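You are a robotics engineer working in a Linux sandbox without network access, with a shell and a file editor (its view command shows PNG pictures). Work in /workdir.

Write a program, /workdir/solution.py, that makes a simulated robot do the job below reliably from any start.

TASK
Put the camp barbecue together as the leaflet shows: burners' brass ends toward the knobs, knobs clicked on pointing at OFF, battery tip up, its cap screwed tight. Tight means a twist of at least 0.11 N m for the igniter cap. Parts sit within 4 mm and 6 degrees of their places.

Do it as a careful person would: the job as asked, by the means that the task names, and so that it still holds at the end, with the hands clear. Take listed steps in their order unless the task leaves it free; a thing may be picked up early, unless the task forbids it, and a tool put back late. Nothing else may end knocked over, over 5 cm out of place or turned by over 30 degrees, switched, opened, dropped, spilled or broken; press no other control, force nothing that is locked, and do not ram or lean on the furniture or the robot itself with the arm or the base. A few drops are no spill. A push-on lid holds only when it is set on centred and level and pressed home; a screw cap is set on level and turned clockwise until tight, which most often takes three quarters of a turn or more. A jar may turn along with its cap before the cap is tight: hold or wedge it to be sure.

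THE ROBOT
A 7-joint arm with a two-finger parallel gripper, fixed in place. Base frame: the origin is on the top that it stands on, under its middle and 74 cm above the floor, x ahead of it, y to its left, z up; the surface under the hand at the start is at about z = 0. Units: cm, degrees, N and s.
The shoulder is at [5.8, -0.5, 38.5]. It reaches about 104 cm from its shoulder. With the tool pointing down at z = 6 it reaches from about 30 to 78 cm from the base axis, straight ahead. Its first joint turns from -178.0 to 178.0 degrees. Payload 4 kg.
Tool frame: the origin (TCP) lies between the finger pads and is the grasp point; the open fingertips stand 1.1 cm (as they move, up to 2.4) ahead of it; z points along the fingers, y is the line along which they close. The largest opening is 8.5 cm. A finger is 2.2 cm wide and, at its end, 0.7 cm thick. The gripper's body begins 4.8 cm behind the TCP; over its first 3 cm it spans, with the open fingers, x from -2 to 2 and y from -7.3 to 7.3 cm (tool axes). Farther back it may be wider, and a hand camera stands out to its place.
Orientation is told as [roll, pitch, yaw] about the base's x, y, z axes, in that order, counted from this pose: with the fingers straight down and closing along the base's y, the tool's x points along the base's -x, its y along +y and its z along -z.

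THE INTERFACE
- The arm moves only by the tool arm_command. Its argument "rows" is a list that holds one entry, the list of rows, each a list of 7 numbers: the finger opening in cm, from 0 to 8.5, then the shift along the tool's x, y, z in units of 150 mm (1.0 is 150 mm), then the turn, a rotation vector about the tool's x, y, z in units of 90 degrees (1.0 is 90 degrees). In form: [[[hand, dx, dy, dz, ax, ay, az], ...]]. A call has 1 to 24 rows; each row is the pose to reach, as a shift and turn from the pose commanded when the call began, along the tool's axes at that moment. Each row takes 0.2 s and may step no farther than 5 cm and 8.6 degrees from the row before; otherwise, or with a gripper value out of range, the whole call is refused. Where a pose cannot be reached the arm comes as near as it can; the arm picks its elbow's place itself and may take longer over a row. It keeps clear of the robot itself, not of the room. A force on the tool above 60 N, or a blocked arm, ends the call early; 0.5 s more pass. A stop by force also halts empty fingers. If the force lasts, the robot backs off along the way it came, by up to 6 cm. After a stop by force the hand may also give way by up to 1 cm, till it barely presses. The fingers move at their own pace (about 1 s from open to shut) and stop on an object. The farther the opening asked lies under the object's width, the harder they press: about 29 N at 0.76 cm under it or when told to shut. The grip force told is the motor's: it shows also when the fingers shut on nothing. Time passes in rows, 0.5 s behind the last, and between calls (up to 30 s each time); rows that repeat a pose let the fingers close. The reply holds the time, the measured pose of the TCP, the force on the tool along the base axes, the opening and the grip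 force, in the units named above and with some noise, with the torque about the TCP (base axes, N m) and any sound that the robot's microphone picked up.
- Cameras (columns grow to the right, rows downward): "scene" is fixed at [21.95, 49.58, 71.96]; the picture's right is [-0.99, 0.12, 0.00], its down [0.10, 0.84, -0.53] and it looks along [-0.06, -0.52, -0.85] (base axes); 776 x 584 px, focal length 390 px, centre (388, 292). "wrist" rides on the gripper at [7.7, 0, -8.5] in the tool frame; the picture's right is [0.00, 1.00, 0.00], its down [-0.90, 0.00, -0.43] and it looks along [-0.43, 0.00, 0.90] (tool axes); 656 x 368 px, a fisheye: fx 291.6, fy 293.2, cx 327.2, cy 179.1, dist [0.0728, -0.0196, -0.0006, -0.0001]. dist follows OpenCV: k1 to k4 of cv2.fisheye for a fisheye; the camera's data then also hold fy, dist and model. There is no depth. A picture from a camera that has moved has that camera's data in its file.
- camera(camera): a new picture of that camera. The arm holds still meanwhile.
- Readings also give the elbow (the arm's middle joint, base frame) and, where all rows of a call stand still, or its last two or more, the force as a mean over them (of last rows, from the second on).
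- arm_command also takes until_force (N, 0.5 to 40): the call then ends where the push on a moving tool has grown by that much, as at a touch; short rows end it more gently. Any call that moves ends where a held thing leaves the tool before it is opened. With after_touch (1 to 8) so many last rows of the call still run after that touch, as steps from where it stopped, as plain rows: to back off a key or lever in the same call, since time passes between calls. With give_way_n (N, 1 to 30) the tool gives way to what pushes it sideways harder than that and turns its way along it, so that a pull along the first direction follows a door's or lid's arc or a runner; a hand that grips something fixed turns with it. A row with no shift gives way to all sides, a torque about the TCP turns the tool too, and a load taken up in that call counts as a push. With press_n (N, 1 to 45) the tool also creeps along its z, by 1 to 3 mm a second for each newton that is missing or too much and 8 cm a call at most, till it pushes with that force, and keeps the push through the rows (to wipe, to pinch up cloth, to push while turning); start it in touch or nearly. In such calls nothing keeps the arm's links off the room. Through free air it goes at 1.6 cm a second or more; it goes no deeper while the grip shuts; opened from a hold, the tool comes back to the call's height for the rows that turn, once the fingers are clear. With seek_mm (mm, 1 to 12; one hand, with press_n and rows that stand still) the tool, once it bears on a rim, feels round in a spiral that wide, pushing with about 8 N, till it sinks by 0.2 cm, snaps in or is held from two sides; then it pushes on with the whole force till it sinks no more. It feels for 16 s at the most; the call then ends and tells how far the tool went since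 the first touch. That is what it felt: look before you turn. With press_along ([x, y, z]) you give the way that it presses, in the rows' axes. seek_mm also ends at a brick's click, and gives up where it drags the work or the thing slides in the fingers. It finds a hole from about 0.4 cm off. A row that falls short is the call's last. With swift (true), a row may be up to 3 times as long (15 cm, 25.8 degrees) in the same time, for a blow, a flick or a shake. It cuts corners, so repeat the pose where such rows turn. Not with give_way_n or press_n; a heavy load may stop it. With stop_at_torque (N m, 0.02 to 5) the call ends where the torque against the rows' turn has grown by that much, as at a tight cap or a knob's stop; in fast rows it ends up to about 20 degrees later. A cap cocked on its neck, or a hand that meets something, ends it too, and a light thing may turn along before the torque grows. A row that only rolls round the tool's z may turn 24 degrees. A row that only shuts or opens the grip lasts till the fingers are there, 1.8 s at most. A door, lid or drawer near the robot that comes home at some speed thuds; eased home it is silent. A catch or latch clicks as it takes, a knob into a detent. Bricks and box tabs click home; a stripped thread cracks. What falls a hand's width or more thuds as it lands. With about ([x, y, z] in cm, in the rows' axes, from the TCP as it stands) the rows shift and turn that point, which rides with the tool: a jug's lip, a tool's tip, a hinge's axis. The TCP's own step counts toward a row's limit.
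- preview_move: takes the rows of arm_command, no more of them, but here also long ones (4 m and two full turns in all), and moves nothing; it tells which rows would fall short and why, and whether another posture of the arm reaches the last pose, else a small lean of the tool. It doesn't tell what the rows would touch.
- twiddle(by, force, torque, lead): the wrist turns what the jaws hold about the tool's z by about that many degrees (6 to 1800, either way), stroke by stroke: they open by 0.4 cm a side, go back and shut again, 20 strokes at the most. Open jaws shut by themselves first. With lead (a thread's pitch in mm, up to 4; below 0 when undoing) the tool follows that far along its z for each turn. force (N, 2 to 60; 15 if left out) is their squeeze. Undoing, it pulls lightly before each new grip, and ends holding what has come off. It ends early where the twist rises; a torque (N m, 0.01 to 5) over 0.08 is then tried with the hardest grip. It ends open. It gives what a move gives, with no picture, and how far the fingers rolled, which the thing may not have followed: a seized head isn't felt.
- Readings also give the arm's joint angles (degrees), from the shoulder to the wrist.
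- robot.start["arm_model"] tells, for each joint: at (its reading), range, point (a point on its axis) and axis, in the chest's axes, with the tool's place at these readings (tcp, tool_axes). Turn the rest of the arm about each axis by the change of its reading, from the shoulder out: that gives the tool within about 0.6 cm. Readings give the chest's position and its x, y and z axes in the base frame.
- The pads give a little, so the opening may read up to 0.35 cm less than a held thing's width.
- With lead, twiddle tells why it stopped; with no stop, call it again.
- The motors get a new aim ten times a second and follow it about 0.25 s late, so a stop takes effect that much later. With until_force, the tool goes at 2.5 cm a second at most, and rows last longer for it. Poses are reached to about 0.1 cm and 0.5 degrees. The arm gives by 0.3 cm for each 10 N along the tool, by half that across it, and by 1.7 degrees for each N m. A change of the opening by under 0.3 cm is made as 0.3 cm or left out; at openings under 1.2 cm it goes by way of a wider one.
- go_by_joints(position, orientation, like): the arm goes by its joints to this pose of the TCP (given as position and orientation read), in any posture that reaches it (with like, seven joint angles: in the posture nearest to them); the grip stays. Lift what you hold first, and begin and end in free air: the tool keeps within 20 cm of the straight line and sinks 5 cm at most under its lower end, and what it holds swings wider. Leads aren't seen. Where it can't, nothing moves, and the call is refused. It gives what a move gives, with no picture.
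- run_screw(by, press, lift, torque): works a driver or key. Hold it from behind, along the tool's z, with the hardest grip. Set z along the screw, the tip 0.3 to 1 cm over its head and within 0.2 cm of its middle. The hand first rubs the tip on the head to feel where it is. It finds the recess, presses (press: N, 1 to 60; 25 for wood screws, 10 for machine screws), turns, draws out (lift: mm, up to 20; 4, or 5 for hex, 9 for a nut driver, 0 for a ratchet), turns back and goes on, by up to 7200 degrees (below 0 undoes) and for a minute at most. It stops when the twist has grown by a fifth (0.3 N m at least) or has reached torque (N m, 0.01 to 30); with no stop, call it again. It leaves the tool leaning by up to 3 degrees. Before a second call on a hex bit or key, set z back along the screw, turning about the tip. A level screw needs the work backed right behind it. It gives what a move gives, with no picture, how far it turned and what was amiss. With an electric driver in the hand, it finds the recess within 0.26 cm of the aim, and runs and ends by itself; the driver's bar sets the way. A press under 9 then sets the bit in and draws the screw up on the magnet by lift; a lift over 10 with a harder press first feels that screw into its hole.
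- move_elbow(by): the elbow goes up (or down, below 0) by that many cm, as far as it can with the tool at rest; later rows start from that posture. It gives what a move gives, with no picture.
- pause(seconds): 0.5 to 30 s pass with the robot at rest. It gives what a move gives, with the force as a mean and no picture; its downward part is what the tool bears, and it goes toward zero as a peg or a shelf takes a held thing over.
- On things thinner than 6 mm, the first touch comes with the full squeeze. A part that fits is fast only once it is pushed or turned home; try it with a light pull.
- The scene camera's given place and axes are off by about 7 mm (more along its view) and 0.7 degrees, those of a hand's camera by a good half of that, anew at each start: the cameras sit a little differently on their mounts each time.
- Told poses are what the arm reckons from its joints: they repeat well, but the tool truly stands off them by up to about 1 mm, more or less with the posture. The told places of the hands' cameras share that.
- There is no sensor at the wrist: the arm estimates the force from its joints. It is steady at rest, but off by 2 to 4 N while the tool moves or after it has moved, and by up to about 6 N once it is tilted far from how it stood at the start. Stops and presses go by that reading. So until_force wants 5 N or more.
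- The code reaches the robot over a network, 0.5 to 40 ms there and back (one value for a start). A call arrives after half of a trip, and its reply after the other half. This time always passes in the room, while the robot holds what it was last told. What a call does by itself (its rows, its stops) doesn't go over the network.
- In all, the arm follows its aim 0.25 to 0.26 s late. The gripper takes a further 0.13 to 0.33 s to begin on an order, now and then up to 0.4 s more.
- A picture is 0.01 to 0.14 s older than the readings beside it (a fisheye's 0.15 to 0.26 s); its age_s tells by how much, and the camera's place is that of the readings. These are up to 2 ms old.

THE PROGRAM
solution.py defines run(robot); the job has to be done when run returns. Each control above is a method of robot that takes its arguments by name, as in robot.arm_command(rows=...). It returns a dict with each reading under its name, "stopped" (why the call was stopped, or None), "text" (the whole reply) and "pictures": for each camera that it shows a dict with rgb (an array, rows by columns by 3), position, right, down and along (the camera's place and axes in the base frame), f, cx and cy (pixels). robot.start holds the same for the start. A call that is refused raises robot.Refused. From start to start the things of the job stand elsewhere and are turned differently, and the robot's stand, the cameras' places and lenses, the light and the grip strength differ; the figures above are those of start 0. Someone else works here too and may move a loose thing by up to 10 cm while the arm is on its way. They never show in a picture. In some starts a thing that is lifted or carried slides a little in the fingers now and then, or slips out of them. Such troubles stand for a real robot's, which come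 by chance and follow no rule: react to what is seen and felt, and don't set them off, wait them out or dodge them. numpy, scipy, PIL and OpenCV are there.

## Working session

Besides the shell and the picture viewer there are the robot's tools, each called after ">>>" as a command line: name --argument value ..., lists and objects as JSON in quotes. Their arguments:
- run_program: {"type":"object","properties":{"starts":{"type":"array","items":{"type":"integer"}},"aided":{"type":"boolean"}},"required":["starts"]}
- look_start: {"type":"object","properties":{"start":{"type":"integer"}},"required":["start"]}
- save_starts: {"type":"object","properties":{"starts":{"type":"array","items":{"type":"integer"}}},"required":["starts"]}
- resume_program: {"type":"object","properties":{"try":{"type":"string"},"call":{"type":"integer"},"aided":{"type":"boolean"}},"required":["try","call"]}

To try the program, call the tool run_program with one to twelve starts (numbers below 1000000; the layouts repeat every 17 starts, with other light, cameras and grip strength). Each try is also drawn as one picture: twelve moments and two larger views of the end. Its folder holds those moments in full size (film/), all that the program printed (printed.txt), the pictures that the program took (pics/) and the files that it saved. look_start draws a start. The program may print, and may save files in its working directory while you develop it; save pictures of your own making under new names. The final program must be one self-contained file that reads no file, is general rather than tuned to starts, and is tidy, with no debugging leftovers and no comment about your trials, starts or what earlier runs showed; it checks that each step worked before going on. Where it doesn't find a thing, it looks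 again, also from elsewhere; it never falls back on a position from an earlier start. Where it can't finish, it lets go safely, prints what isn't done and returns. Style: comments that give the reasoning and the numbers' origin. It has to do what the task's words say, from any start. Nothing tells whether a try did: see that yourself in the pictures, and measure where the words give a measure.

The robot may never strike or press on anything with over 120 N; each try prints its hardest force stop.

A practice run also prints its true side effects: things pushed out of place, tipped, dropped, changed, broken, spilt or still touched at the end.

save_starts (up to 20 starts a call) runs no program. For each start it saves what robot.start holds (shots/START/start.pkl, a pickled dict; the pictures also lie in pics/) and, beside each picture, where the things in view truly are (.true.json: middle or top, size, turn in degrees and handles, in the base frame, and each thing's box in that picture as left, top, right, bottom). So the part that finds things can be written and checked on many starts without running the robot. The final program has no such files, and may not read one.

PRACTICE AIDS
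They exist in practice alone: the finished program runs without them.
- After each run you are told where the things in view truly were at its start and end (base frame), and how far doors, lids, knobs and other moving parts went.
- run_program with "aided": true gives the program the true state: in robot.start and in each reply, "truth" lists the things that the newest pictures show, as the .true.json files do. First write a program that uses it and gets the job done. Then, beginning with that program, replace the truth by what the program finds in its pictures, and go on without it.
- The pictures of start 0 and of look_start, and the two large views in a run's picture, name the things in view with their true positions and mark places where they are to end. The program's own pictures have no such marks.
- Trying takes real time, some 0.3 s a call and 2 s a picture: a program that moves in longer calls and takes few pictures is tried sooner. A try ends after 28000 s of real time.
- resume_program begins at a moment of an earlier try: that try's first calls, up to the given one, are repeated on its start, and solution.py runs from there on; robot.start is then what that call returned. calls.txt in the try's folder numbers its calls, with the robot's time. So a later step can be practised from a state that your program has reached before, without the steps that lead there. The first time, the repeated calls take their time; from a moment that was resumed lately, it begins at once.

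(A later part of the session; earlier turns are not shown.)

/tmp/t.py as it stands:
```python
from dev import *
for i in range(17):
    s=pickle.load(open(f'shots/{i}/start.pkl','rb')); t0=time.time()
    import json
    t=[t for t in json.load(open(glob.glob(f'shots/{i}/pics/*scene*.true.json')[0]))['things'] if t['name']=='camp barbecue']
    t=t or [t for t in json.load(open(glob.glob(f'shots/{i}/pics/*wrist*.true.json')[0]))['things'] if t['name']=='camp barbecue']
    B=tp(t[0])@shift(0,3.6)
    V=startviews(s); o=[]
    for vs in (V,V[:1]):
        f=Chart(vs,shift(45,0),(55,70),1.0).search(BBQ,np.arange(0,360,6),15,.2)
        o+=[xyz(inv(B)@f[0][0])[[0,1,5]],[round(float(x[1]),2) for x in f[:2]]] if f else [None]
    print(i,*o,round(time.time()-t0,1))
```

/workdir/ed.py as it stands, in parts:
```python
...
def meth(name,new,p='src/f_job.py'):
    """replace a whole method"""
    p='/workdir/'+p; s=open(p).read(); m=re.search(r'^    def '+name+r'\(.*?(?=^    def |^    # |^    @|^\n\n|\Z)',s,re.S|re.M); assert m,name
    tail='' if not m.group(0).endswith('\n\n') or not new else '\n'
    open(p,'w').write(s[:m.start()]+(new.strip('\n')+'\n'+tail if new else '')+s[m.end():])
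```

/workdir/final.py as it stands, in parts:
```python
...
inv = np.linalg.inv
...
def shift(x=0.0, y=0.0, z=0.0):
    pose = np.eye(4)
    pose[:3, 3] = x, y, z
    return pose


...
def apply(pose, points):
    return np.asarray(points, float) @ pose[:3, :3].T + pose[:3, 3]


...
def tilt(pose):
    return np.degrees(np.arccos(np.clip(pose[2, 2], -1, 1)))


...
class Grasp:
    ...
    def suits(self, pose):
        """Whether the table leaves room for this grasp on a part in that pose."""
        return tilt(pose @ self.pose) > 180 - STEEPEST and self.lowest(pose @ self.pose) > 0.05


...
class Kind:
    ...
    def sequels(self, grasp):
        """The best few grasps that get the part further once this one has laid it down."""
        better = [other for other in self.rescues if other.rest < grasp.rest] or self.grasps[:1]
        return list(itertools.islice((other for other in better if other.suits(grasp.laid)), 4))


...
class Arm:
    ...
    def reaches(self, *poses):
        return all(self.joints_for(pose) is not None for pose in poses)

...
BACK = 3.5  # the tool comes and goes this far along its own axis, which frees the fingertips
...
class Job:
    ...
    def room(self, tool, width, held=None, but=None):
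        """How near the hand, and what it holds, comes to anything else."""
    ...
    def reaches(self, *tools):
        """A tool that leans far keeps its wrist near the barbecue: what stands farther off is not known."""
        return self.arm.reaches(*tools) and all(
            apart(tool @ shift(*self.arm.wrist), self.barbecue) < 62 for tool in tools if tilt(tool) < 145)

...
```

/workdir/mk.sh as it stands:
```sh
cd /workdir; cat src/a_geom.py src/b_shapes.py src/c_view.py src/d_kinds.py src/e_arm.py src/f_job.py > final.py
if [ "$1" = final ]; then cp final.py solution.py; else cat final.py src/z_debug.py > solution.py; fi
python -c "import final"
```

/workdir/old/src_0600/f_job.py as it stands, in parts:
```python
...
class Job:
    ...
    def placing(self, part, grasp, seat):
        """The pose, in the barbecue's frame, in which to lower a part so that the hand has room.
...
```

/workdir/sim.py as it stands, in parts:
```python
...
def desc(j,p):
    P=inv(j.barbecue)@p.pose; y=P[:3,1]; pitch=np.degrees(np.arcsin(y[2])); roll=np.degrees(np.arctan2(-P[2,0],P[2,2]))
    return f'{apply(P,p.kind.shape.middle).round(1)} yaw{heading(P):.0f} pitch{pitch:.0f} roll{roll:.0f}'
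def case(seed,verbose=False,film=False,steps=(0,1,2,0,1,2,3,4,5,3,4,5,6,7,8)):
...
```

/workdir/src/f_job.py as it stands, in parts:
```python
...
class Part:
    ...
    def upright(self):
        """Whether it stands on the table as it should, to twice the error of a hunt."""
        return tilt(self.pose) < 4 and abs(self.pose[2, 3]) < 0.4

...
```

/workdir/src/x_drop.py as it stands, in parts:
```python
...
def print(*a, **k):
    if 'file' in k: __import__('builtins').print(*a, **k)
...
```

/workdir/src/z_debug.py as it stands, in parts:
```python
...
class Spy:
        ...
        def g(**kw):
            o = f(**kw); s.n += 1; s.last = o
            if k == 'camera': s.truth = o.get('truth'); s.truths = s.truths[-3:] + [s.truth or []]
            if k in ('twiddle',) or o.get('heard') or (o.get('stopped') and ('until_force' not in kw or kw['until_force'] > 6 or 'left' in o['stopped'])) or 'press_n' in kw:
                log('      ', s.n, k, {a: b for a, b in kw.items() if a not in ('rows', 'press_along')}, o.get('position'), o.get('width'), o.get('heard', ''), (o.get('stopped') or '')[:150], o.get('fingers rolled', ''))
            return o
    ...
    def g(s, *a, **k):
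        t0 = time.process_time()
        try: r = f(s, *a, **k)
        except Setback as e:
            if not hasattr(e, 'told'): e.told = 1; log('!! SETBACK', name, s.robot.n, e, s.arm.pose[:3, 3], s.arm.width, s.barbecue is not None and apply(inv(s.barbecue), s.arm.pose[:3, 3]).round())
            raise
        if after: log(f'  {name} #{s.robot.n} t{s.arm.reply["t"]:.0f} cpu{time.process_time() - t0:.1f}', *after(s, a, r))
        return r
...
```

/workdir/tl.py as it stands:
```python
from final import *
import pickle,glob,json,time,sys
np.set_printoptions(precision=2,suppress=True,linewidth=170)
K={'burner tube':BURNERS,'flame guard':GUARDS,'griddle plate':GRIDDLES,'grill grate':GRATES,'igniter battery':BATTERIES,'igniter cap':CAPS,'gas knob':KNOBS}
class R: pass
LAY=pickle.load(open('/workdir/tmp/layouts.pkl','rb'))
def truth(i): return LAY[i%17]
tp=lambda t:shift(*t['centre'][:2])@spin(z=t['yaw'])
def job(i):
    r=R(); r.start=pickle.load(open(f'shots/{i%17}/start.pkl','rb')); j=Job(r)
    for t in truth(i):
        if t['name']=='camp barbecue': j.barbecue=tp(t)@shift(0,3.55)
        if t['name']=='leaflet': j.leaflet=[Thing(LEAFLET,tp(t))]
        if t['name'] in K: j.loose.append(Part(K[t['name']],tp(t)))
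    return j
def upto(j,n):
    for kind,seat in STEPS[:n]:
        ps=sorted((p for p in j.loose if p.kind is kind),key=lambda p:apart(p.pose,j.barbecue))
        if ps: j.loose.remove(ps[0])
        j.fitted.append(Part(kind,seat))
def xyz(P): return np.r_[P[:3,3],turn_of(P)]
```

```bash
cd /workdir && cat sim.py && cat src/z_debug.py src/x_drop.py && cat ed.py
```

```text
"""My own rough stand-in for the cell: measured shapes, a floating hand, perception replaced by truth + noise."""
import sys; sys.path.insert(0,'/workdir')
from tl import *
import final, mujoco, builtins
def inner():
    P=[box((-14.15,14.15),(-16.75,-9.6),(0.8,9.65)),box((-14,14),(-9.5,9.5),(0.8,2.1))]
    P+=[box((-14.15,14.15),(s*9.0,s*9.6),(.8,10.4)) for s in (1,-1)]+[box((s*13.6,s*14.15),(-9.6,9.6),(.8,10.4)) for s in (1,-1)]
    P+=[rod(.28,(9.65,10.9),at=a,sides=8) for a in STEMS]+[rod(1.05,(9.65,10.3),at=WELL,sides=8),box((14,16.3),(-13.8,-12.3),(4,6.5))]
    for s in (1,-1):
        P+=[box((s*15.9,s*16.85),(-4.9,4.9),(8,9))]+[box((s*14,s*16),(t*4,t*4.9),(8,9)) for t in (1,-1)]
        P+=[box((-13.6,13.6),(s*7.5,s*9),(2,6.6)),box((-13.6,13.6),(s*8.3,s*9),(6.6,9.2))]
        for x in (-9,0,9):
            P+=[box((x-1.4,x+1.4),(s*4.7-.25,s*4.7+.25),(2,4.4))]+[Prism([(x+t*1.25,4.4),(x+t*1.25,5.3),(x+t*1.45,6),(x+t*1.65,6),(x+t*1.65,4.4)],1,(s*4.7-.25,s*4.7+.25)) for t in (1,-1)]
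            P+=[Prism([(x-1.9,6.6),(x-1.9,7.2),(x,8.2),(x+1.9,7.2),(x+1.9,6.6)],1,sorted((s*7.5,s*8.3)))]
    return P
NT=int(__import__("os").environ.get("NT",10))
MASS={BURNERS:.04,GUARDS:.05,GRIDDLES:.25,GRATES:.15,BATTERIES:.023,CAPS:.008,KNOBS:.012}
def quat(P): return np.roll(Rotation.from_matrix(P[:3,:3]).as_quat(),1)
S=lambda a:' '.join('%.6g'%x for x in np.ravel(a))
class Refused(Exception): pass
class Sim:
    Refused=Refused
    def __init__(s,lay,step,rng):
        s.rng=rng; s.j0=j=job(lay); upto(j,step); s.start=j.robot.start; s.B=j.barbecue; s.arm=j.arm
        parts=[Part(p.kind,s.B@p.pose) for p in j.fitted]+j.loose; s.kinds=[p.kind for p in parts]; A=[]
        def geoms(prisms,extra=''):
            o=''
            for p in prisms:
                A.append(f'<mesh name="m{len(A)}" vertex="{S(np.unique([e[0] for e in p.edges],axis=0)/100)}"/>'); o+=f'<geom type="mesh" mesh="m{len(A)-1}" {extra}/>'
            return o
        at=lambda P:f'pos="{S(P[:3,3]/100)}" quat="{S(quat(P))}"'
        W=f'<body {at(s.B)}>{geoms(inner())}<geom type="box" size="1.1 .4 .05" pos="0 .09 -.05"/></body><geom type="plane" size="5 5 1" pos="0 0 -.74"/>'
        W+=''.join(f'<body {at(t.pose)}>{geoms(t.shape.prisms)}</body>' for t in j.furniture()[:1]+j.leaflet)
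        for i,p in enumerate(parts):
            pr=[rod(1.69,(0,1.13),sides=12),p.kind.shape.prisms[1]] if p.kind is KNOBS else p.kind.shape.prisms
            vol=sum(ConvexHull([e[0] for e in q.edges]).volume for q in pr)*1e-6
            free=p.kind is STEPS[step][0] or (i<step and step<9 and p.kind is STEPS[max(step-3,0)][0])
            W+=f'<body name="p{i}" {at(shift(z=.005)@p.pose)}>{"<freejoint/>"*free}'+geoms(pr,f'density="{MASS[p.kind]/vol}"')+'</body>'
        H='contype="2" conaffinity="1" density="0" '; s.goal=s.pose=j.arm.pose
        W+=f'<body name="hand" gravcomp="1" {at(s.goal)}><freejoint name="h"/><inertial pos="0 0 0" mass="2" diaginertia=".01 .01 .01"/>'+geoms(hand(4).prisms[6:]+WRIST.prisms,H)
        for t in (1,-1):
            f=Prism([(t*a,b) for a,b in [(0,0),(.7,0),(1.15,-1.2),(1.15,-4),(0,-4)]],0,(-1.1,1.1)); k=Prism([(t*a,b) for a,b in [(.1,-3.9),(1.2,-3.9),(3.2,-4.7),(2.5,-7),(.1,-7)]],0,(-1.3,1.3))
            W+=f'<body name="f{t}" gravcomp="1"><inertial pos="0 0 0" mass=".2" diaginertia="1e-4 1e-4 1e-4"/><joint name="y{t}" type="slide" axis="0 {t} 0" damping="60" armature=".3"/><joint name="z{t}" type="slide" axis="0 0 1" damping="30" armature=".3"/>'+geoms([f],H+'friction="1 .004 .0001" condim="4" priority="1"')+geoms([k],H)+'</body>'
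        W+='</body>'
        ws=np.linspace(0,8.5,20); pc=np.polyfit(ws/200,[fingertip(w)/100 for w in ws],4)[::-1]
        EQ='<joint joint1="y1" joint2="y-1" solref=".004 1" solimp=".99 .999 .001"/>'+''.join(f'<joint joint1="z{t}" joint2="y{t}" polycoef="{S(pc)}" solref=".004 1" solimp=".99 .999 .001"/>' for t in (1,-1))
        s.m=m=mujoco.MjModel.from_xml_string(f'<mujoco><option timestep=".001" integrator="implicitfast" cone="elliptic" impratio="10"/><default><geom friction="{rng.uniform(.35,.7)} .002 .0001" solref=".004 1" solimp=".95 .99 .0005"/></default><asset>{"".join(A)}</asset><worldbody>{W}</worldbody><equality>{EQ}</equality><actuator><position joint="y1" kp="15000" forcerange="-60 60"/></actuator></mujoco>')
        s.d=d=mujoco.MjData(m); s.h=m.body('hand').id; s.hq=m.joint('h').qposadr[0]; s.hv=m.joint('h').dofadr[0]; s.fy=m.joint('y1').qposadr[0]
        s.finger=8.5; d.ctrl[0]=.0425; d.qpos[s.fy:s.fy+4]=[.0425,.011]*2; s.t=0; s.n=0; s.slip_at=np.inf; s.F=np.zeros(3); s.holding=None; s.peak=0; s.film=None
        s.pads=np.flatnonzero(m.geom_priority==1); s.run(s.goal,8.5,.2)
    def body(s,name):
        b=s.d.body(name); P=shift(*b.xpos*100); P[:3,:3]=b.xmat.reshape(3,3); return P
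    def parts(s): return [Part(k,s.body(f'p{i}')) for i,k in enumerate(s.kinds)]
    def width(s): return max(s.d.qpos[s.fy]*200,0)
    def run(s,goal,opening,dur,stop=None):
        m,d=s.m,s.d; g0=s.goal; leg=inv(g0)@goal; leg=np.r_[leg[:3,3],turn_of(leg)]; n=max(int(dur/.004),1); e=np.zeros(3); q=np.zeros(4)
        q0=quat(g0); w=np.radians(leg[3:]); p0=g0[:3,3]/100; dp=(goal[:3,3]-g0[:3,3])/100; v=dp/(n*.004); R=d.xmat[s.h].reshape(3,3)
        for i in range(1,n+1):
            s.finger+=np.clip(opening-s.finger,-.034,.034); d.ctrl[0]=s.finger/200
            q[:]=q0; mujoco.mju_quatIntegrate(q,w,i/n); mujoco.mju_subQuat(e,q,d.qpos[s.hq+3:s.hq+7])
            F=4500*(p0+dp*i/n-d.qpos[s.hq:s.hq+3]); d.qfrc_applied[s.hv:s.hv+3]=F+170*(v-d.qvel[s.hv:s.hv+3]); d.qfrc_applied[s.hv+3:s.hv+6]=34*e+.9*(w/(n*.004)-d.qvel[s.hv+3:s.hv+6])
            mujoco.mj_step(m,d,4); s.t+=.004; s.F+=.05*(-F-s.F)
            if s.t>s.slip_at: m.geom_friction[s.pads,:2]=1e-5; s.d.qfrc_applied[:s.hv]=0
            if i%10==0:
                s.peak=max(s.peak,np.linalg.norm(s.F)); why=None
                if s.holding and opening==0 and s.width()<s.holding-min(1,.6*s.holding): why='the held thing left the tool'; s.holding=None
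                elif np.linalg.norm(s.F)>60: why='force'
                elif stop and stop(): why='touch'
                if why: s.goal=s.body('hand'); return why
        s.goal=goal
        if s.film is not None: s.film.append((s.parts(),s.body('hand'),s.width()))
    def reply(s,stopped=None):
        s.n+=1; P=s.pose=s.body('hand'); J=s.arm.joints_for(s.arm.drawn_in(P)@shift(z=0)); s.J=J if J is not None else getattr(s,'J',np.array(s.start['joint angles']))
        return dict(stopped=stopped,position=P[:3,3].tolist(),orientation=Rotation.from_matrix((P@inv(DOWN))[:3,:3]).as_euler('xyz',degrees=True).tolist(),width=s.width(),t=s.t,**{'joint angles':s.J*[1,1,0,1,1,1,1]})
    def pause(s,seconds): return s.reply(s.run(s.goal,s.opening,min(seconds,1)) and None)
    opening=8.5
    def arm_command(s,rows,until_force=None,**k):
        g0=s.goal; F0=s.F.copy(); why=None
        for r in rows[0]:
            goal=g0@nudge(np.r_[np.multiply(r[1:4],15),np.multiply(r[4:],90)]); far=np.linalg.norm(goal[:3,3]-s.goal[:3,3])
            if r[0]!=s.opening:
                s.opening=r[0]; s.holding=None; s.run(goal,r[0],abs(s.finger-r[0])/8.5+.3); s.holding=s.width() if r[0]==0 and s.width()>.1 else None
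                if s.t>s.slip_at and r[0]>0: s.slip_at=np.inf; s.m.geom_friction[s.pads,:2]=1,.004
                continue
            why=s.run(goal,r[0],max(.2,far/2.5) if until_force else .2,until_force and (lambda:np.linalg.norm(s.F-F0)>until_force))
            if why: break
        s.run(s.goal,s.opening,.5 if why else .15)
        return s.reply(why)
    def in_seat(s,kind,seat,tol=.4,ang=6):
        return any(p.kind is kind and near(inv(s.B@seat@spin(z=t))@p.pose,tol,ang) for p in s.parts() for t in kind.turns)
class FakeChart(Chart):
    def __init__(c,job):
        Chart.__init__(c,[],job.barbecue@shift(3,-6),(85,42),.33); pts=apply(c.frame,c.grid)+[0,0,.5]; wood=apply(inv(job.barbecue),pts)[...,1]>-31
        for p in job.robot.parts(): wood&=p.kind.shape.distance(apply(inv(p.pose),pts))>.5
        for sh,P in job.furniture():
            if sh.radius<60: wood&=sh.distance(apply(inv(P),pts))>3
        y=apply(inv(job.barbecue),pts); wood&=(y[...,1]<12)&(y[...,0]>-68)&(y[...,0]<72)&~((abs(y[...,0])<20)&(y[...,1]>-20))
        c.layers[0]={'wood':wood}
class SimJob(Job):
    def __init__(s,sim,step):
        Job.__init__(s,sim); s.leaflet=sim.j0.leaflet; s.barbecue=sim.B; s.fitted=list(sim.j0.fitted); s.loose=[Part(p.kind,p.pose) for p in sim.j0.loose]; s.astray=False; s.chart=FakeChart(s); s.notes=[]
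    def noisy(s,p,l,a): 
        r=s.robot.rng; return p.pose@about(p.kind.shape.middle,nudge(np.r_[r.normal(0,l,3),r.normal(0,a*.6),r.normal(0,a*(3 if p.kind is BURNERS else 1.3)),r.normal(0,a*.6)]))
    def look(s): s.arm.rest(); return None
    def look_down(s,pose,lowest=0): return []
    def measure_barbecue(s): s.arm.grip(WIDEST); s.travel(s.arm.leaned(s.barbecue@shift(0,-3,30)@spin(z=-90)@DOWN,0),OVERHEAD)
    def survey(s,offset): s.chart=FakeChart(s); s.leads=[]; s.loose=[]; s.seen=False
    def search(s):
        s.arm.rest(1); s.loose=[]; s.lost=[]; seats=[Part(p.kind,s.barbecue@p.pose) for p in s.fitted]
        for p in s.robot.parts():
            if p.middle()[2]<-1 or any(q.kind is p.kind and np.linalg.norm(q.middle()-p.middle())<1 for q in seats) or not s.wanted()[p.kind]: continue
            s.note(Part(p.kind,s.noisy(p,.1,1))) if p.kind is s.step()[0] else s.loose.append(p)
    def true(s,kind,c): return min((p for p in s.robot.parts() if p.kind is kind),key=lambda p:np.linalg.norm(p.middle()-c))
    def sym(s,P,part): return min((P@spin(z=t) for t in part.kind.turns),key=lambda Q:np.linalg.norm(turn_of(inv(Q)@part.pose)))
    def remeasure(s,part):
        s.arm.rest(); t=s.true(part.kind,part.middle())
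        if apart(t.pose,part.pose)>1 or not t.upright(): raise Setback('no longer where it lay')
        part.pose=s.sym(shift(*t.pose[:2,3])@spin(z=heading(t.pose)),part)
    def measure_held(s,view):
        if not s.holds(): raise Setback('slipped')
        h=Part(s.held.kind,s.arm.pose@s.held.pose); t=s.true(h.kind,h.middle()); P=s.sym(s.noisy(t,.03,.2),h)
        if not near(inv(P)@h.pose,2,12): raise Setback('does not sit in the fingers as it should')
        s.held.pose=inv(s.arm.pose)@P
    def track_barbecue(s,view): return s.barbecue
    def check_seat(s):
        s.arm.rest(); p=s.fitted[-1]
        if not s.robot.in_seat(p.kind,p.pose): s.fitted.pop(); s.search()
def desc(j,p):
    P=inv(j.barbecue)@p.pose; y=P[:3,1]; pitch=np.degrees(np.arcsin(y[2])); roll=np.degrees(np.arctan2(-P[2,0],P[2,2]))
    return f'{apply(P,p.kind.shape.middle).round(1)} yaw{heading(P):.0f} pitch{pitch:.0f} roll{roll:.0f}'
def case(seed,verbose=False,film=False,steps=(0,1,2,0,1,2,3,4,5,3,4,5,6,7,8)):
    rng=np.random.default_rng(seed); step=steps[seed%len(steps)]; sim=Sim(int(rng.integers(17)),step,rng); j=SimJob(sim,step); out=[]; kind,seat=STEPS[step]
    final.print=lambda *a:out.append('!'+str(a[0])[21:])
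    for p,q in zip(sim.parts(),[None]*step+j.loose):
        if q and kind is GRATES and q.kind is GRATES and apart(q.pose,SAME)>80: return None
    plan,take=j.plan,j.take; state={}
    def take2(part,grasp,*a,**k):
        out.append(f'[{desc(j,part)}] w{grasp.width:.1f} y{grasp.pose[1,3]:.0f} lean{180-tilt(part.pose@grasp.pose):.0f} rest{grasp.rest}')
        take(part,grasp,*a,**k)
        if 'first' not in state: state['first']=1; out.clear(); sim.slip_at=sim.t+rng.uniform(0,1)**.7*(9 if kind.shape.long else 6)
    tug=j.tug; j.tug=lambda ps:(out.append('TUG'+''.join('{'+desc(j,p)+'}' for p in ps)),tug(ps))
    j.take=take2; t0=time.time()
    if film: sim.film=[]
    final.TRIES=NT; ok=j.manage(step)
    if not out: return None
    n=step+1
    while ok and n<9 and STEPS[n][0] is kind and any(not p.upright() for p in j.loose if p.kind is kind): ok=j.manage(n); n+=1
    good=ok and all(sim.in_seat(*STEPS[i]) for i in range(n)); fell=any(p.middle()[2]<-1 for p in sim.parts())
    if not good: out.append('LEFT '+' '.join('{'+desc(j,p)+'}' for p in sim.parts() if p.kind is kind and not any(near(inv(sim.B@s@spin(z=t))@p.pose,.4,6) for k,s in STEPS if k is kind for t in kind.turns) and not p.among(sim.j0.loose)))
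    return dict(seed=seed,step=step,ok=ok,good=good,fell=fell,out=out,peak=sim.peak,cpu=time.time()-t0,sim=sim if film else None,j=j if film else None)
if __name__=='__main__':
    R_=[]
    for seed in eval(sys.argv[1]):
        try: r=case(seed)
        except Exception as e:
            import traceback; traceback.print_exc(); print(seed,'CRASH'); continue
        if r: print(seed,'step',r['step'],'GOOD' if r['good'] else 'FLOOR' if r['fell'] else 'WRONG' if r['ok'] else 'FAIL',f"peak{r['peak']:.0f} cpu{r['cpu']:.0f}",' '.join(o for o,_ in itertools.groupby(r['out'])),flush=True)


# ---- debugging appendix ----
import pickle, time, traceback, sys
np.set_printoptions(precision=2, suppress=True, linewidth=200)
LOG = open('log.txt', 'w')
def log(*a): print(*a, file=LOG, flush=True)
def xyz(P): return np.r_[P[:3, 3], turn_of(P)]
NAMES = dict(zip([BURNERS, GUARDS, GRIDDLES, GRATES, BATTERIES, CAPS, KNOBS], ['burner tube', 'flame guard', 'griddle plate', 'grill grate', 'igniter battery', 'igniter cap', 'gas knob']))
class Spy:
    def __init__(s, r): s.r = r; s.start = r.start; s.Refused = r.Refused; s.n = 0; s.last = None; s.truth = None; s.truths = []
    def __getattr__(s, k):
        f = getattr(s.r, k)
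        def g(**kw):
            o = f(**kw); s.n += 1; s.last = o
            if k == 'camera': s.truth = o.get('truth'); s.truths = s.truths[-3:] + [s.truth or []]
            if k in ('twiddle',) or o.get('heard') or (o.get('stopped') and ('until_force' not in kw or kw['until_force'] > 6 or 'left' in o['stopped'])) or 'press_n' in kw:
                log('      ', s.n, k, {a: b for a, b in kw.items() if a not in ('rows', 'press_along')}, o.get('position'), o.get('width'), o.get('heard', ''), (o.get('stopped') or '')[:150], o.get('fingers rolled', ''))
            return o
        return g
_look, _fit, _confirms, _hunt = Job.look, fit, confirms, hunt
JOB = []
def fit(shape, views, place, spread, *a):
    n, q = _fit(shape, views, place, spread, *a)
    who = sys._getframe(1).f_code.co_name
    if who not in ('recognise', 'remeasure', 'hunt'): log('     fit', who, n, round(float(q), 2))
    return n, q
def confirms(*a):
    q = _confirms(*a); log('     confirms', sys._getframe(1).f_code.co_name, round(float(q), 2)); return q
def nearest(s, kind, c, truths):
    return min((t for T in truths for t in T or [] if t['name'] == NAMES[kind]), key=lambda t: np.linalg.norm(t['centre'] - c), default=None)
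def hunt(shape, views, spot, things):
    s = JOB[0]; q, P = _hunt(shape, views, spot, things); c = apply(P, shape.middle); kind = next(k for k in NAMES if k.shape is shape); t = nearest(s, kind, c, s.robot.truths)
    pickle.dump(dict(kind=kind.name, spot=spot, k=s.k, n=len(views), B=s.barbecue, fitted=len(s.fitted), loose=[(p.kind.name, p.pose) for p in s.loose], fixed=[f.pose for f in s.leaflet], P=P, q=q), open(f'hunt{s.k:03d}.pkl', 'wb'))
    log(f'  HUNT #{s.robot.n} v{s.k} n{len(views)}', kind.name, 'at', apply(inv(s.barbecue), spot).round(), f'sure {q:.2f}', apply(inv(s.barbecue), c).round(1), f'tilt {tilt(P):.0f}', t and f"| true off {np.linalg.norm(c - t['centre']):.1f} tilt {t['tilt']} {apply(inv(s.barbecue), t['centre']).round(1) if np.linalg.norm(c - t['centre']) > .5 else ''}")
    return q, P
def look(s):
    JOB[:] = [s]; v = _look(s); tag = sys._getframe(1).f_code.co_name
    for up in (2, 3):
        if tag in ('look_down', '<listcomp>'): tag = sys._getframe(up).f_code.co_name
    if tag == 'line_up': tag = 'lower'
    s.k = getattr(s, 'k', 0) + 1
    p = dict(v.picture); p['rgb'] = cv2.imencode('.jpg', p['rgb'][:, :, ::-1], [cv2.IMWRITE_JPEG_QUALITY, 97, cv2.IMWRITE_JPEG_SAMPLING_FACTOR, cv2.IMWRITE_JPEG_SAMPLING_FACTOR_444])[1]
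    pickle.dump(dict(pic=p, T=s.arm.pose, w=s.arm.width, truth=s.robot.truth, M=s.mount, B=s.barbecue, held=s.held and (s.held.kind.name, s.held.pose), step=len(s.fitted), loose=[(p.kind.name, p.pose) for p in s.loose]), open(f'v{s.k:03d}_{tag}.pkl', 'wb'))
    if s.robot.truth and (s.held or tag == 'check_seat'):
        kind, Q = (s.held.kind, s.arm.pose @ s.held.pose) if s.held else (s.fitted[-1].kind, s.barbecue @ s.fitted[-1].pose)
        t = nearest(s, kind, apply(Q, kind.shape.middle), [s.robot.truth])
        if t:
            P = shift(*t['centre'][:2], t['foot_top_z'][0]) @ spin(z=t['yaw'])
            log('     truth', f'v{s.k}', t['name'], (s.arm.pose[:3, :3].T @ (P[:3, 3] - Q[:3, 3])) if s.held else xyz(inv(Q) @ P)[[0, 1, 2, 5]], 'tilt', t['tilt'])
    return v
Job.look = look
def traced(name, after=None):
    f = getattr(Job, name)
    def g(s, *a, **k):
        t0 = time.process_time()
        try: r = f(s, *a, **k)
        except Setback as e:
            if not hasattr(e, 'told'): e.told = 1; log('!! SETBACK', name, s.robot.n, e, s.arm.pose[:3, 3], s.arm.width, s.barbecue is not None and apply(inv(s.barbecue), s.arm.pose[:3, 3]).round())
            raise
        if after: log(f'  {name} #{s.robot.n} t{s.arm.reply["t"]:.0f} cpu{time.process_time() - t0:.1f}', *after(s, a, r))
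        return r
    setattr(Job, name, g)
def rel(s, P): return xyz(inv(s.barbecue) @ P)[[0, 1, 5]].round(1)
def gr(p, g): return f'w{g.width} at{g.pose[:2, 3].round(1)} yaw{heading(g.pose):.0f} pitch{180 - tilt(g.pose):.0f} lean{180 - tilt(p.pose @ g.pose):.0f} rest{g.rest} cost{g.cost:.1f} room{JOB[0].access(p, p.pose, g):.1f}'
def err(s, p):
    t = nearest(s, p.kind, p.middle(), [s.robot.truth])
    return t and f"v{s.k} true {(p.pose[:3, :3].T @ (t['centre'] - p.middle()))[:2]} {wrap(2 * (t['yaw'] - heading(p.pose))) / 2:.1f} t{t['tilt']}"
traced('measure_barbecue', lambda s, a, r: (xyz(s.barbecue), xyz(inv(MOUNT) @ s.mount)))
traced('survey', lambda s, a, r: [f'{p.kind.name[:5]}{rel(s, p.pose)}' for p in s.loose if p.kind is STEPS[len(s.fitted)][0]] + [rel(s, t.pose) for t in s.leaflet] + ['MISSING', [k.name for k in s.missing().elements()], 'leads', [apply(inv(s.barbecue), c).round()[:2].astype(int).tolist() for c in s.lost + s.leads if s.missing()[s.step()[0]]]])
traced('plan', lambda s, a, r: [r and (r[0].kind.name, rel(s, r[0].pose), gr(r[0], r[1]), (xyz(r[2]).round(1) if r[2][2, 3] > 1 else rel(s, r[2])))])
traced('descend', lambda s, a, r: [round(r, 2), s.arm.reply['wrist_force']])
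traced('take', lambda s, a, r: [s.arm.width, s.arm.reply['grip_force']])
traced('drag', lambda s, a, r: [s.arm.pose[:3, 3]])
traced('remeasure', lambda s, a, r: [err(s, a[0])])
traced('rearrange', lambda s, a, r: [])
traced('tug', lambda s, a, r: [s.arm.reply['wrist_force']])
traced('withdraw', lambda s, a, r: [])
traced('check_seat', lambda s, a, r: ['=====', len(s.fitted)])
for n in ('install', 'take_stock'): traced(n)
ERR = open('err.txt', 'w')
def tracked(name):
    f = getattr(Arm, name)
    def g(s, *a, **k):
        a0 = s.aim; r = f(s, *a, **k)
        print(s.robot.n, name, sys._getframe(1).f_code.co_name, (s.aim[:3, 3] - a0[:3, 3]).round(1), 'err', s.pose[:3, 3] - s.aim[:3, 3], turn_of(s.pose @ inv(s.aim)).round(1), np.round(s.reply['joint angles']).astype(int), s.reply['t'], 'T' if r else '', file=ERR, flush=True)
        return r
    setattr(Arm, name, g)
for n in ('follow', 'rest', 'grip', 'raise_elbow'): tracked(n)
_run = run
def run(robot): _run(Spy(robot))

# ---- practice only: open the hand somewhere along the carry, then let the program cope ----
def run(robot):
    robot = Spy(robot); job = Job(robot); arm = job.arm
    rng = np.random.default_rng(int(robot.start['pictures']['wrist']['rgb'].sum()))
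    due = []; line_up = job.line_up
    def dropping(place):
        if not due: return line_up(place)
        due.clear(); kind = job.held.kind
        hover = at_height(job.barbecue @ place, HOVER) @ inv(job.held.pose)
        if kind.shape.long: hover = shift(*5 * unit(hover[:3, 0] * [1, 1, 0])) @ hover
        top = hover[2, 3] + 0.5
        way = [at_height(arm.aim, z) for z in np.arange(arm.aim[2, 3], top, 3.5)] + [at_height(p, top) for p in [*arm.sweep(hover), hover]]
        job.travel(arm.drawn_in(way[rng.integers(len(way))]))
        log('DROP', len(job.fitted), kind.name, apply(inv(job.barbecue), (arm.pose @ job.held.pose)[:3, 3]).round(1), robot.n)
        arm.grip(min(job.grasp.width + 2.5, WIDEST))
        raise Setback('dropped on purpose')
    job.line_up = dropping
    for step, (kind, seat) in enumerate(STEPS):
        drop = rng.random() < CHANCES[step]; due[:] = [1] * drop; n = robot.n
        ok = job.manage(step)
        if drop or not ok: log('RESULT', step, kind.name, ok, robot.n - n); RES.append(f'{step}{"+" if ok else "FAIL"}')
        if not ok:
            try: job.withdraw()
            except Setback: break
            if step < 9 and any(p.middle()[2] > 2.6 for p in job.loose): break
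            job.fitted[step:] = [Part(kind, seat)]; job.astray = True
            job.loose = [p for p in job.loose if p.kind is not kind or p.upright()]
    job.withdraw(); sys.stdout.write(' '.join(RES) + '\n')
RES = []; TRIES = 7
def print(*a, **k):
    if 'file' in k: __import__('builtins').print(*a, **k)
CHANCES = [.5] * 9 + [.7, .6, .5, .4, .4]
import re
def sub(p,a,b,n=1):
    p='/workdir/'+p; s=open(p).read(); assert a in s,(p,a); open(p,'w').write(s.replace(a,b,n))
def meth(name,new,p='src/f_job.py'):
    """replace a whole method"""
    p='/workdir/'+p; s=open(p).read(); m=re.search(r'^    def '+name+r'\(.*?(?=^    def |^    # |^    @|^\n\n|\Z)',s,re.S|re.M); assert m,name
    tail='' if not m.group(0).endswith('\n\n') or not new else '\n'
    open(p,'w').write(s[:m.start()]+(new.strip('\n')+'\n'+tail if new else '')+s[m.end():])
```

```bash
cd /workdir && export OMP_NUM_THREADS=1 OPENBLAS_NUM_THREADS=1 && cat > tmp/prof.py <<'EOF'
import sys; sys.path.insert(0,'/workdir')
import sim, final, time, collections, signal
from final import *
_c=Job.clearing; C=collections.Counter()
def clearing(s,part,g):
    t=time.time(); r=_c(s,part,g); C[(g.rest,r is not None)]+=1; C['t']+=time.time()-t
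    if sum(v for k,v in C.items() if k!='t')%20==0: print(dict(C), sim.desc(s,part), g.cost, len(part.kind.sequels(g)), flush=True)
    return r
Job.clearing=clearing
_p=Job.plan
def plan(s,parts,grasps,placing):
    t=time.time(); r=_p(s,parts,grasps,placing); print('plan',len(grasps),r is not None,round(time.time()-t,1),dict(C),[sim.desc(s,p) for p in parts],flush=True); C.clear(); return r
Job.plan=plan
signal.alarm(200)
r=sim.case(int(sys.argv[1])); print(r['out'], r['good'])
EOF
(python tmp/prof.py 75 > tmp/p75.txt 2>&1 &  python tmp/prof.py 9 > tmp/p9.txt 2>&1; wait); cut -c1-260 tmp/p75.txt | tail -20; echo; cut -c1-260 tmp/p9.txt | tail -20
```

```text
plan 60 True 0.6 {} ['[ 20.8 -16.8   0.8] yaw2 pitch0 roll-0', '[ 26.4 -18.2   0.8] yaw4 pitch0 roll-0', '[ 31.9 -15.9   0.8] yaw-4 pitch0 roll-0']
plan 60 False 0.0 {} ['[-10.6  -3.7   7.4] yaw2 pitch-38 roll-179']
{(1, False): 20, 't': 20.056166887283325} [-10.6  -3.7   7.4] yaw2 pitch-38 roll-179 3.076631010481084 4
{(1, False): 40, 't': 40.3117458820343} [-10.6  -3.7   7.4] yaw2 pitch-38 roll-179 3.2 4
{(1, False): 60, 't': 60.103190183639526} [-10.6  -3.7   7.4] yaw2 pitch-38 roll-179 3.2350000000000003 4
plan 5196 True 74.4 {(1, False): 72, 't': 73.38444542884827, (1, True): 1} ['[-10.6  -3.7   7.4] yaw2 pitch-38 roll-179']
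plan 60 False 0.0 {} ['[-10.5  -3.6   7.3] yaw4 pitch-39 roll-179']
{(1, False): 20, 't': 19.21582055091858} [-10.5  -3.6   7.3] yaw4 pitch-39 roll-179 3.076631010481084 4
{(1, False): 40, 't': 37.95192241668701} [-10.5  -3.6   7.3] yaw4 pitch-39 roll-179 3.172191567530147 4
{(1, False): 60, 't': 56.36031198501587} [-10.5  -3.6   7.3] yaw4 pitch-39 roll-179 3.235 4
plan 5196 True 74.6 {(1, False): 77, 't': 73.53581809997559, (1, True): 2} ['[-10.5  -3.6   7.3] yaw4 pitch-39 roll-179']
plan 60 False 0.0 {} ['[-10.5  -3.8   7.3] yaw4 pitch-38 roll-173']
{(1, False): 20, 't': 17.659680366516113} [-10.5  -3.8   7.3] yaw4 pitch-38 roll-173 3.06 4
{(1, False): 39, 't': 35.32346057891846, (1, True): 1} [-10.5  -3.8   7.3] yaw4 pitch-38 roll-173 3.21 4

plan 60 True 0.1 {} ['[ 37.8 -13.6   1. ] yaw6 pitch0 roll-0', '[ 44.7 -18.    1.1] yaw-1 pitch0 roll-0', '[ 60.  -12.1   1. ] yaw-20 pitch0 roll-0']
plan 60 True 0.0 {} ['[ 29.6 -25.5   1. ] yaw-11 pitch0 roll-0', '[ 37.8 -13.5   1.1] yaw6 pitch0 roll-0', '[ 44.5 -18.2   1.1] yaw-1 pitch0 roll-0']
['!the held thing left the tool', '[[ 29.6 -25.5   1. ] yaw-11 pitch0 roll-0] w4.4 y0 lean0 rest0'] Truebash: 10178 Alarm clock                python tmp/prof.py 75 > tmp/p75.txt 2>&1
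```

```bash
cd /workdir && export OMP_NUM_THREADS=1 OPENBLAS_NUM_THREADS=1 && cat > tmp/prof2.py <<'EOF'
import sys; sys.path.insert(0,'/workdir')
import sim, final, time, collections, signal
from final import *
np.set_printoptions(precision=1,suppress=True,linewidth=200)
_c=Job.clearing; C=collections.Counter(); N=[0]
_a=Job.access
def access(s,part,pose,g,least=.1):
    r=_a(s,part,pose,g,least)
    if least==.7:
        tool=pose@g.pose; way=[tool]+[shift(z=z) @ tool @ shift(z=-BACK) for z in (0, 4, 8)]
        C[('own' if g is CUR[0] else 'seq', 'ok' if r else 'suits' if not g.suits(pose) else 'room' if min(s.room(w,g.opening,but=part) for w in way)<=.7 else 'ik' if not s.arm.reaches(way[0],way[-1]) else 'far')]+=1
    return r
Job.access=access; CUR=[None]
def clearing(s,part,g):
    CUR[0]=g; C.clear(); r=_c(s,part,g); N[0]+=1
    if N[0]%6==1 or r is not None:
        T=g.laid@g.pose; print(r is not None,round(g.cost,2),'z',T[2,3].round(1),'toolz',T[:3,2],'toolx',T[:3,0],dict(C),[((g.laid@o.pose)[:3,2],(g.laid@o.pose)[:3,0]) for o in part.kind.sequels(g)][:2],flush=True)
    if r is not None: sys.exit()
    return r
Job.clearing=clearing
r=sim.case(int(sys.argv[1]))
EOF
timeout 400 python tmp/prof2.py 75 | sed 's/array//g'
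```

```text
False 2.9 z 11.0 toolz [ 0.   0.6 -0.8] toolx [0.  0.8 0.6] {('own', 'far'): 23, ('own', 'ok'): 17, ('seq', 'ik'): 25, ('own', 'ik'): 16, ('seq', 'far'): 43, ('own', 'room'): 4} [(([ 0. , -0.8, -0.6]), ([-0. , -0.6,  0.8])), (([-0. , -0.8, -0.6]), ([-0. ,  0.6, -0.8]))]
False 3.0 z 10.8 toolz [ 0.2  0.7 -0.6] toolx [-0.2 -0.6 -0.8] {('own', 'far'): 18, ('own', 'room'): 5, ('own', 'ik'): 22, ('own', 'ok'): 15, ('seq', 'far'): 55, ('seq', 'ik'): 5} [(([ 0. , -0.8, -0.6]), ([-0. , -0.6,  0.8])), (([-0. , -0.8, -0.6]), ([-0. ,  0.6, -0.8]))]
False 3.06 z 10.8 toolz [ 0.   0.8 -0.6] toolx [-0.  -0.6 -0.8] {('own', 'far'): 17, ('own', 'room'): 6, ('own', 'ik'): 24, ('own', 'ok'): 13, ('seq', 'ik'): 9, ('seq', 'far'): 43} [(([ 0. , -0.8, -0.6]), ([-0. , -0.6,  0.8])), (([-0. , -0.8, -0.6]), ([-0. ,  0.6, -0.8]))]
False 3.08 z 10.8 toolz [ 0.4  0.7 -0.6] toolx [0.3 0.6 0.8] {('own', 'far'): 16, ('own', 'room'): 5, ('own', 'ik'): 25, ('own', 'ok'): 14, ('seq', 'far'): 47, ('seq', 'ik'): 5, ('seq', 'room'): 4} [(([ 0. , -0.8, -0.6]), ([-0. , -0.6,  0.8])), (([-0. , -0.8, -0.6]), ([-0. ,  0.6, -0.8]))]
False 3.14 z 10.8 toolz [ 0.2  0.7 -0.6] toolx [0.2 0.6 0.8] {('own', 'far'): 15, ('own', 'room'): 5, ('own', 'ik'): 26, ('own', 'ok'): 14, ('seq', 'far'): 51, ('seq', 'ik'): 5} [(([ 0. , -0.8, -0.6]), ([-0. , -0.6,  0.8])), (([-0. , -0.8, -0.6]), ([-0. ,  0.6, -0.8]))]
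False 3.15 z 8.0 toolz [ 0.2  0.6 -0.8] toolx [-0.2 -0.7 -0.6] {('own', 'ok'): 18, ('seq', 'ik'): 17, ('own', 'far'): 26, ('own', 'ik'): 12, ('own', 'room'): 4, ('seq', 'far'): 55} [(([ 0. , -0.8, -0.6]), ([-0. , -0.6,  0.8])), (([-0. , -0.8, -0.6]), ([-0. ,  0.6, -0.8]))]
False 3.2 z 8.0 toolz [ 0.   0.6 -0.8] toolx [0.  0.8 0.6] {('own', 'far'): 23, ('own', 'ok'): 17, ('seq', 'ik'): 25, ('own', 'ik'): 16, ('seq', 'far'): 43, ('own', 'room'): 4} [(([ 0. , -0.8, -0.6]), ([-0. , -0.6,  0.8])), (([-0. , -0.8, -0.6]), ([-0. ,  0.6, -0.8]))]
False 3.21 z 7.8 toolz [ 0.   0.8 -0.6] toolx [-0.  -0.6 -0.8] {('own', 'far'): 18, ('own', 'room'): 6, ('own', 'ik'): 23, ('own', 'ok'): 13, ('seq', 'ik'): 9, ('seq', 'far'): 43} [(([ 0. , -0.8, -0.6]), ([-0. , -0.6,  0.8])), (([-0. , -0.8, -0.6]), ([-0. ,  0.6, -0.8]))]
False 3.22 z 10.8 toolz [ 0.   0.8 -0.6] toolx [0.  0.6 0.8] {('own', 'far'): 16, ('own', 'room'): 6, ('own', 'ik'): 25, ('own', 'ok'): 13, ('seq', 'ik'): 9, ('seq', 'far'): 43} [(([ 0. , -0.8, -0.6]), ([-0. , -0.6,  0.8])), (([-0. , -0.8, -0.6]), ([-0. ,  0.6, -0.8]))]
False 3.23 z 11.0 toolz [ 0.3  0.6 -0.8] toolx [0.4 0.7 0.6] {('own', 'far'): 23, ('own', 'ok'): 18, ('seq', 'ik'): 17, ('own', 'ik'): 16, ('seq', 'far'): 51, ('own', 'room'): 3, ('seq', 'room'): 4} [(([ 0. , -0.8, -0.6]), ([-0. , -0.6,  0.8])), (([-0. , -0.8, -0.6]), ([-0. ,  0.6, -0.8]))]
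False 3.24 z 10.8 toolz [ 0.4  0.7 -0.6] toolx [-0.3 -0.6 -0.8] {('own', 'far'): 16, ('own', 'room'): 5, ('own', 'ik'): 25, ('own', 'ok'): 14, ('seq', 'far'): 47, ('seq', 'ik'): 5, ('seq', 'room'): 4} [(([ 0. , -0.8, -0.6]), ([-0. , -0.6,  0.8])), (([-0. , -0.8, -0.6]), ([-0. ,  0.6, -0.8]))]
False 3.29 z 17.0 toolz [ 0.2  0.6 -0.8] toolx [0.2 0.7 0.6] {('own', 'ok'): 18, ('seq', 'ik'): 21, ('own', 'far'): 18, ('own', 'room'): 4, ('own', 'ik'): 20, ('seq', 'far'): 51} [(([ 0. , -0.8, -0.6]), ([-0. , -0.6,  0.8])), (([-0. , -0.8, -0.6]), ([-0. ,  0.6, -0.8]))]
True 3.29 z 17.0 toolz [-0.2  0.6 -0.8] toolx [-0.2  0.7  0.6] {('own', 'ok'): 11, ('seq', 'ik'): 24, ('seq', 'far'): 16, ('own', 'far'): 5, ('own', 'room'): 2, ('own', 'ik'): 6, ('seq', 'ok'): 1} [(([ 0. , -0.8, -0.6]), ([-0. , -0.6,  0.8])), (([-0. , -0.8, -0.6]), ([-0. ,  0.6, -0.8]))]
```

View /workdir/start0/pics/000_scene.png

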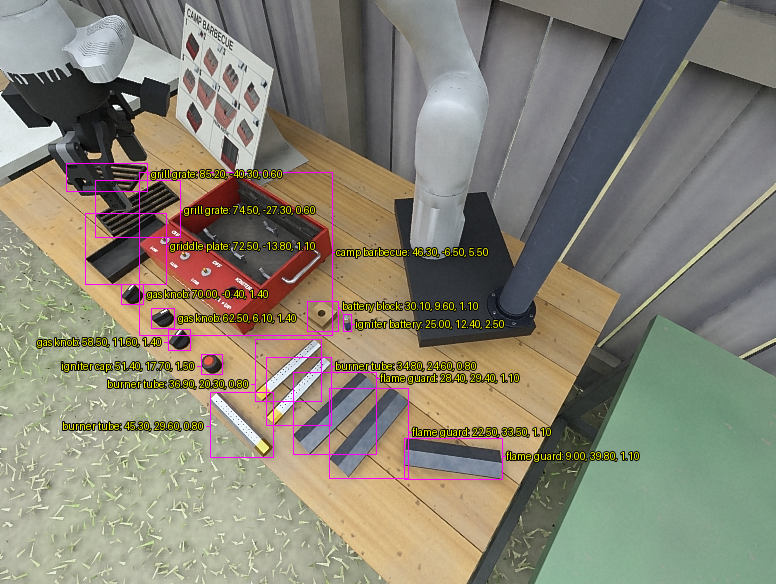

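```bash
cd /workdir && ls runs | tail -30; ls runs/034_start131 | head -20; cat tl.py; ls shots | head -40
```

```text
029_start11
030_start11
031_start119
031_start120
031_start121
031_start122
031_start123
031_start124
031_start125
031_start126
032_start17
032_start18
032_start19
032_start20
032_start21
032_start24
032_start25
032_start26
032_start27
032_start29
032_start30
032_start31
033_start127
033_start128
033_start129
033_start130
034_start131
034_start132
034_start133
034_start134
calls.txt
err.txt
film
film.png
hunt027.pkl
hunt031.pkl
hunt039.pkl
hunt054.pkl
hunt058.pkl
hunt076.pkl
hunt091.pkl
hunt106.pkl
hunt121.pkl
hunt136.pkl
hunt151.pkl
hunt178.pkl
hunt182.pkl
hunt207.pkl
hunt211.pkl
hunt244.pkl
from final import *
import pickle,glob,json,time,sys
np.set_printoptions(precision=2,suppress=True,linewidth=170)
K={'burner tube':BURNERS,'flame guard':GUARDS,'griddle plate':GRIDDLES,'grill grate':GRATES,'igniter battery':BATTERIES,'igniter cap':CAPS,'gas knob':KNOBS}
class R: pass
LAY=pickle.load(open('/workdir/tmp/layouts.pkl','rb'))
def truth(i): return LAY[i%17]
tp=lambda t:shift(*t['centre'][:2])@spin(z=t['yaw'])
def job(i):
    r=R(); r.start=pickle.load(open(f'shots/{i%17}/start.pkl','rb')); j=Job(r)
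    for t in truth(i):
        if t['name']=='camp barbecue': j.barbecue=tp(t)@shift(0,3.55)
        if t['name']=='leaflet': j.leaflet=[Thing(LEAFLET,tp(t))]
        if t['name'] in K: j.loose.append(Part(K[t['name']],tp(t)))
    return j
def upto(j,n):
    for kind,seat in STEPS[:n]:
        ps=sorted((p for p in j.loose if p.kind is kind),key=lambda p:apart(p.pose,j.barbecue))
        if ps: j.loose.remove(ps[0])
        j.fitted.append(Part(kind,seat))
def xyz(P): return np.r_[P[:3,3],turn_of(P)]
0
1
10
11
12
13
14
15
16
17
18
19
2
20
21
22
23
24
25
26
27
28
29
3
30
31
32
33
34
35
36
37
38
39
4
40
41
42
43
44
```

```bash
cd /workdir && export OMP_NUM_THREADS=1 OPENBLAS_NUM_THREADS=1 && python - <<'EOF'
from ed import *
meth('reaches','''    def reaches(self, *tools):
        """A tool that leans far keeps its wrist from the table's ends: what stands there is not known."""
        wrists = [apply(inv(self.barbecue) @ tool, self.arm.wrist) for tool in tools if tilt(tool) < 145]
        return all(abs(x) < 62 for x, _, _ in wrists) and self.arm.reaches(*tools)
''')
meth('plan','''    def plan(self, parts, grasps, placing):
        """Which part to take, how to hold it and where to put it: roomy first, then upright."""
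        best, plan, patience = -np.inf, None, 200  # placing may take a second for each grasp
        for grasp, part in itertools.product(sorted(grasps, key=lambda grasp: grasp.cost), parts):
            repeats = sum(np.abs(part.pose @ grasp.pose - tool).max() < 0.4 for tool in self.tried)
            cost = grasp.cost + 0.3 * repeats
            room = patience and self.access(part, part.pose, grasp, max(best + cost, 0.1))
            place = placing(part, grasp) if room else None
            patience -= bool(room)
            if place is not None and room - cost - tilt(place) / 40 > best:
                best, plan = room - cost - tilt(place) / 40, (part, grasp, place)
        return plan
''')
EOF
sh mk.sh; python - <<'EOF'
from tl import *
for i in range(17):
    print(i,[(t['name'][8:],np.round(t['centre'],1).tolist(),t.get('tilt')) for t in truth(i) if 'battery' in t['name']])
EOF
cat t.py; timeout 400 python sim.py '[75]'
```

```text
0 [('battery', [25.0, 12.4, 2.5], 0), ('block', [30.1, 9.5, 1.1], 0)]
1 [('battery', [36.1, 11.3, 2.5], 0), ('block', [33.6, 13.1, 1.1], 0)]
2 [('battery', [26.5, 2.3, 2.5], 0), ('block', [30.1, 9.6, 1.1], 0)]
3 [('battery', [26.5, 10.5, 2.5], 0), ('block', [30.0, 16.6, 1.1], 0)]
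4 [('battery', [24.5, 22.0, 2.5], 0), ('block', [30.0, 16.6, 1.1], 0)]
5 [('battery', [14.1, 0.0, 2.5], 0), ('block', [23.0, 9.6, 1.1], 0)]
6 [('battery', [26.3, 11.6, 2.5], 0), ('block', [30.1, 16.6, 1.1], 0)]
7 [('battery', [24.4, 5.8, 2.5], 0), ('block', [30.1, 9.6, 1.1], 0)]
8 [('battery', [21.5, 21.6, 2.5], 0), ('block', [26.5, 20.2, 1.1], 0)]
9 [('battery', [22.6, 17.7, 2.5], 0), ('block', [30.0, 16.6, 1.1], 0)]
10 [('battery', [28.0, 12.5, 2.5], 0)]
11 [('battery', [26.3, 9.4, 2.5], 0), ('block', [30.1, 16.6, 1.1], 0)]
12 [('battery', [18.4, -6.1, 2.5], 0), ('block', [23.0, 9.6, 1.1], 0)]
13 [('battery', [18.8, 13.2, 2.5], 0), ('block', [23.0, 9.6, 1.1], 0)]
14 [('battery', [16.8, -8.1, 2.5], 0), ('block', [23.0, 9.6, 1.1], 0)]
15 [('battery', [21.4, -1.6, 2.5], 0), ('block', [30.0, 16.6, 1.1], 0)]
16 [('battery', [23.5, 20.1, 2.5], 0), ('block', [30.0, 16.6, 1.1], 0)]
from tl import *
for i in (map(int,sys.argv[1:]) if sys.argv[1:] else range(17)):
    j=job(i); o=[];t0=time.time()
    for kind,seat in STEPS:
        ps=sorted((p for p in j.loose if p.kind is kind),key=lambda p:apart(p.pose,j.barbecue)); pl=j.plan(ps,kind.grasps,functools.partial(j.seating,seat))
        if pl:
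            p,g,place=pl; room=j.room(p.pose@g.pose,g.opening,but=p); j.loose.remove(p)
            o.append(f'{kind.name[:3]}'+(f'p{180-tilt(g.pose):.0f}' if tilt(g.pose)<179 else '')+(f'r{tilt(place):.0f}' if tilt(place)>1 else '')+('B' if g.width==3.38 else '')+(f'({room:.1f})' if room<.8 else ''))
        else:
            o.append(kind.name[:3].upper()+'-'*len(ps)); 
            try: L=j.landing(ps[0]); o[-1]+=str((inv(j.barbecue)@L)[:2,3].round())+f'{apart(L,ps[0].pose):.0f}'
            except Setback as e: o[-1]+='X'
            if ps: j.loose.remove(ps[0])
        j.fitted.append(Part(kind,seat))
    print(i,*o,round(time.time()-t0))
75 step 0 GOOD peak7 cpu123 !the held thing left the tool [[-10.6  -3.7   7.4] yaw2 pitch-38 roll-179] w2.3 y-10 lean11 rest1 !the fingers did not close on the burner [[-10.4  -3.6   7.3] yaw6 pitch-38 roll-178] w2.3 y-10 lean11 rest1 !the fingers did not close on the burner [[-10.2  -3.7   7.2] yaw7 pitch-37 roll-171] w2.3 y-4 lean13 rest1 [[ 58.6 -12.6   7.3] yaw-13 pitch-90 roll166] w2.3 y-4 lean40 rest0 [[ 32.  -15.9   0.9] yaw-4 pitch-0 roll5] w2.2 y0 lean5 rest0
```

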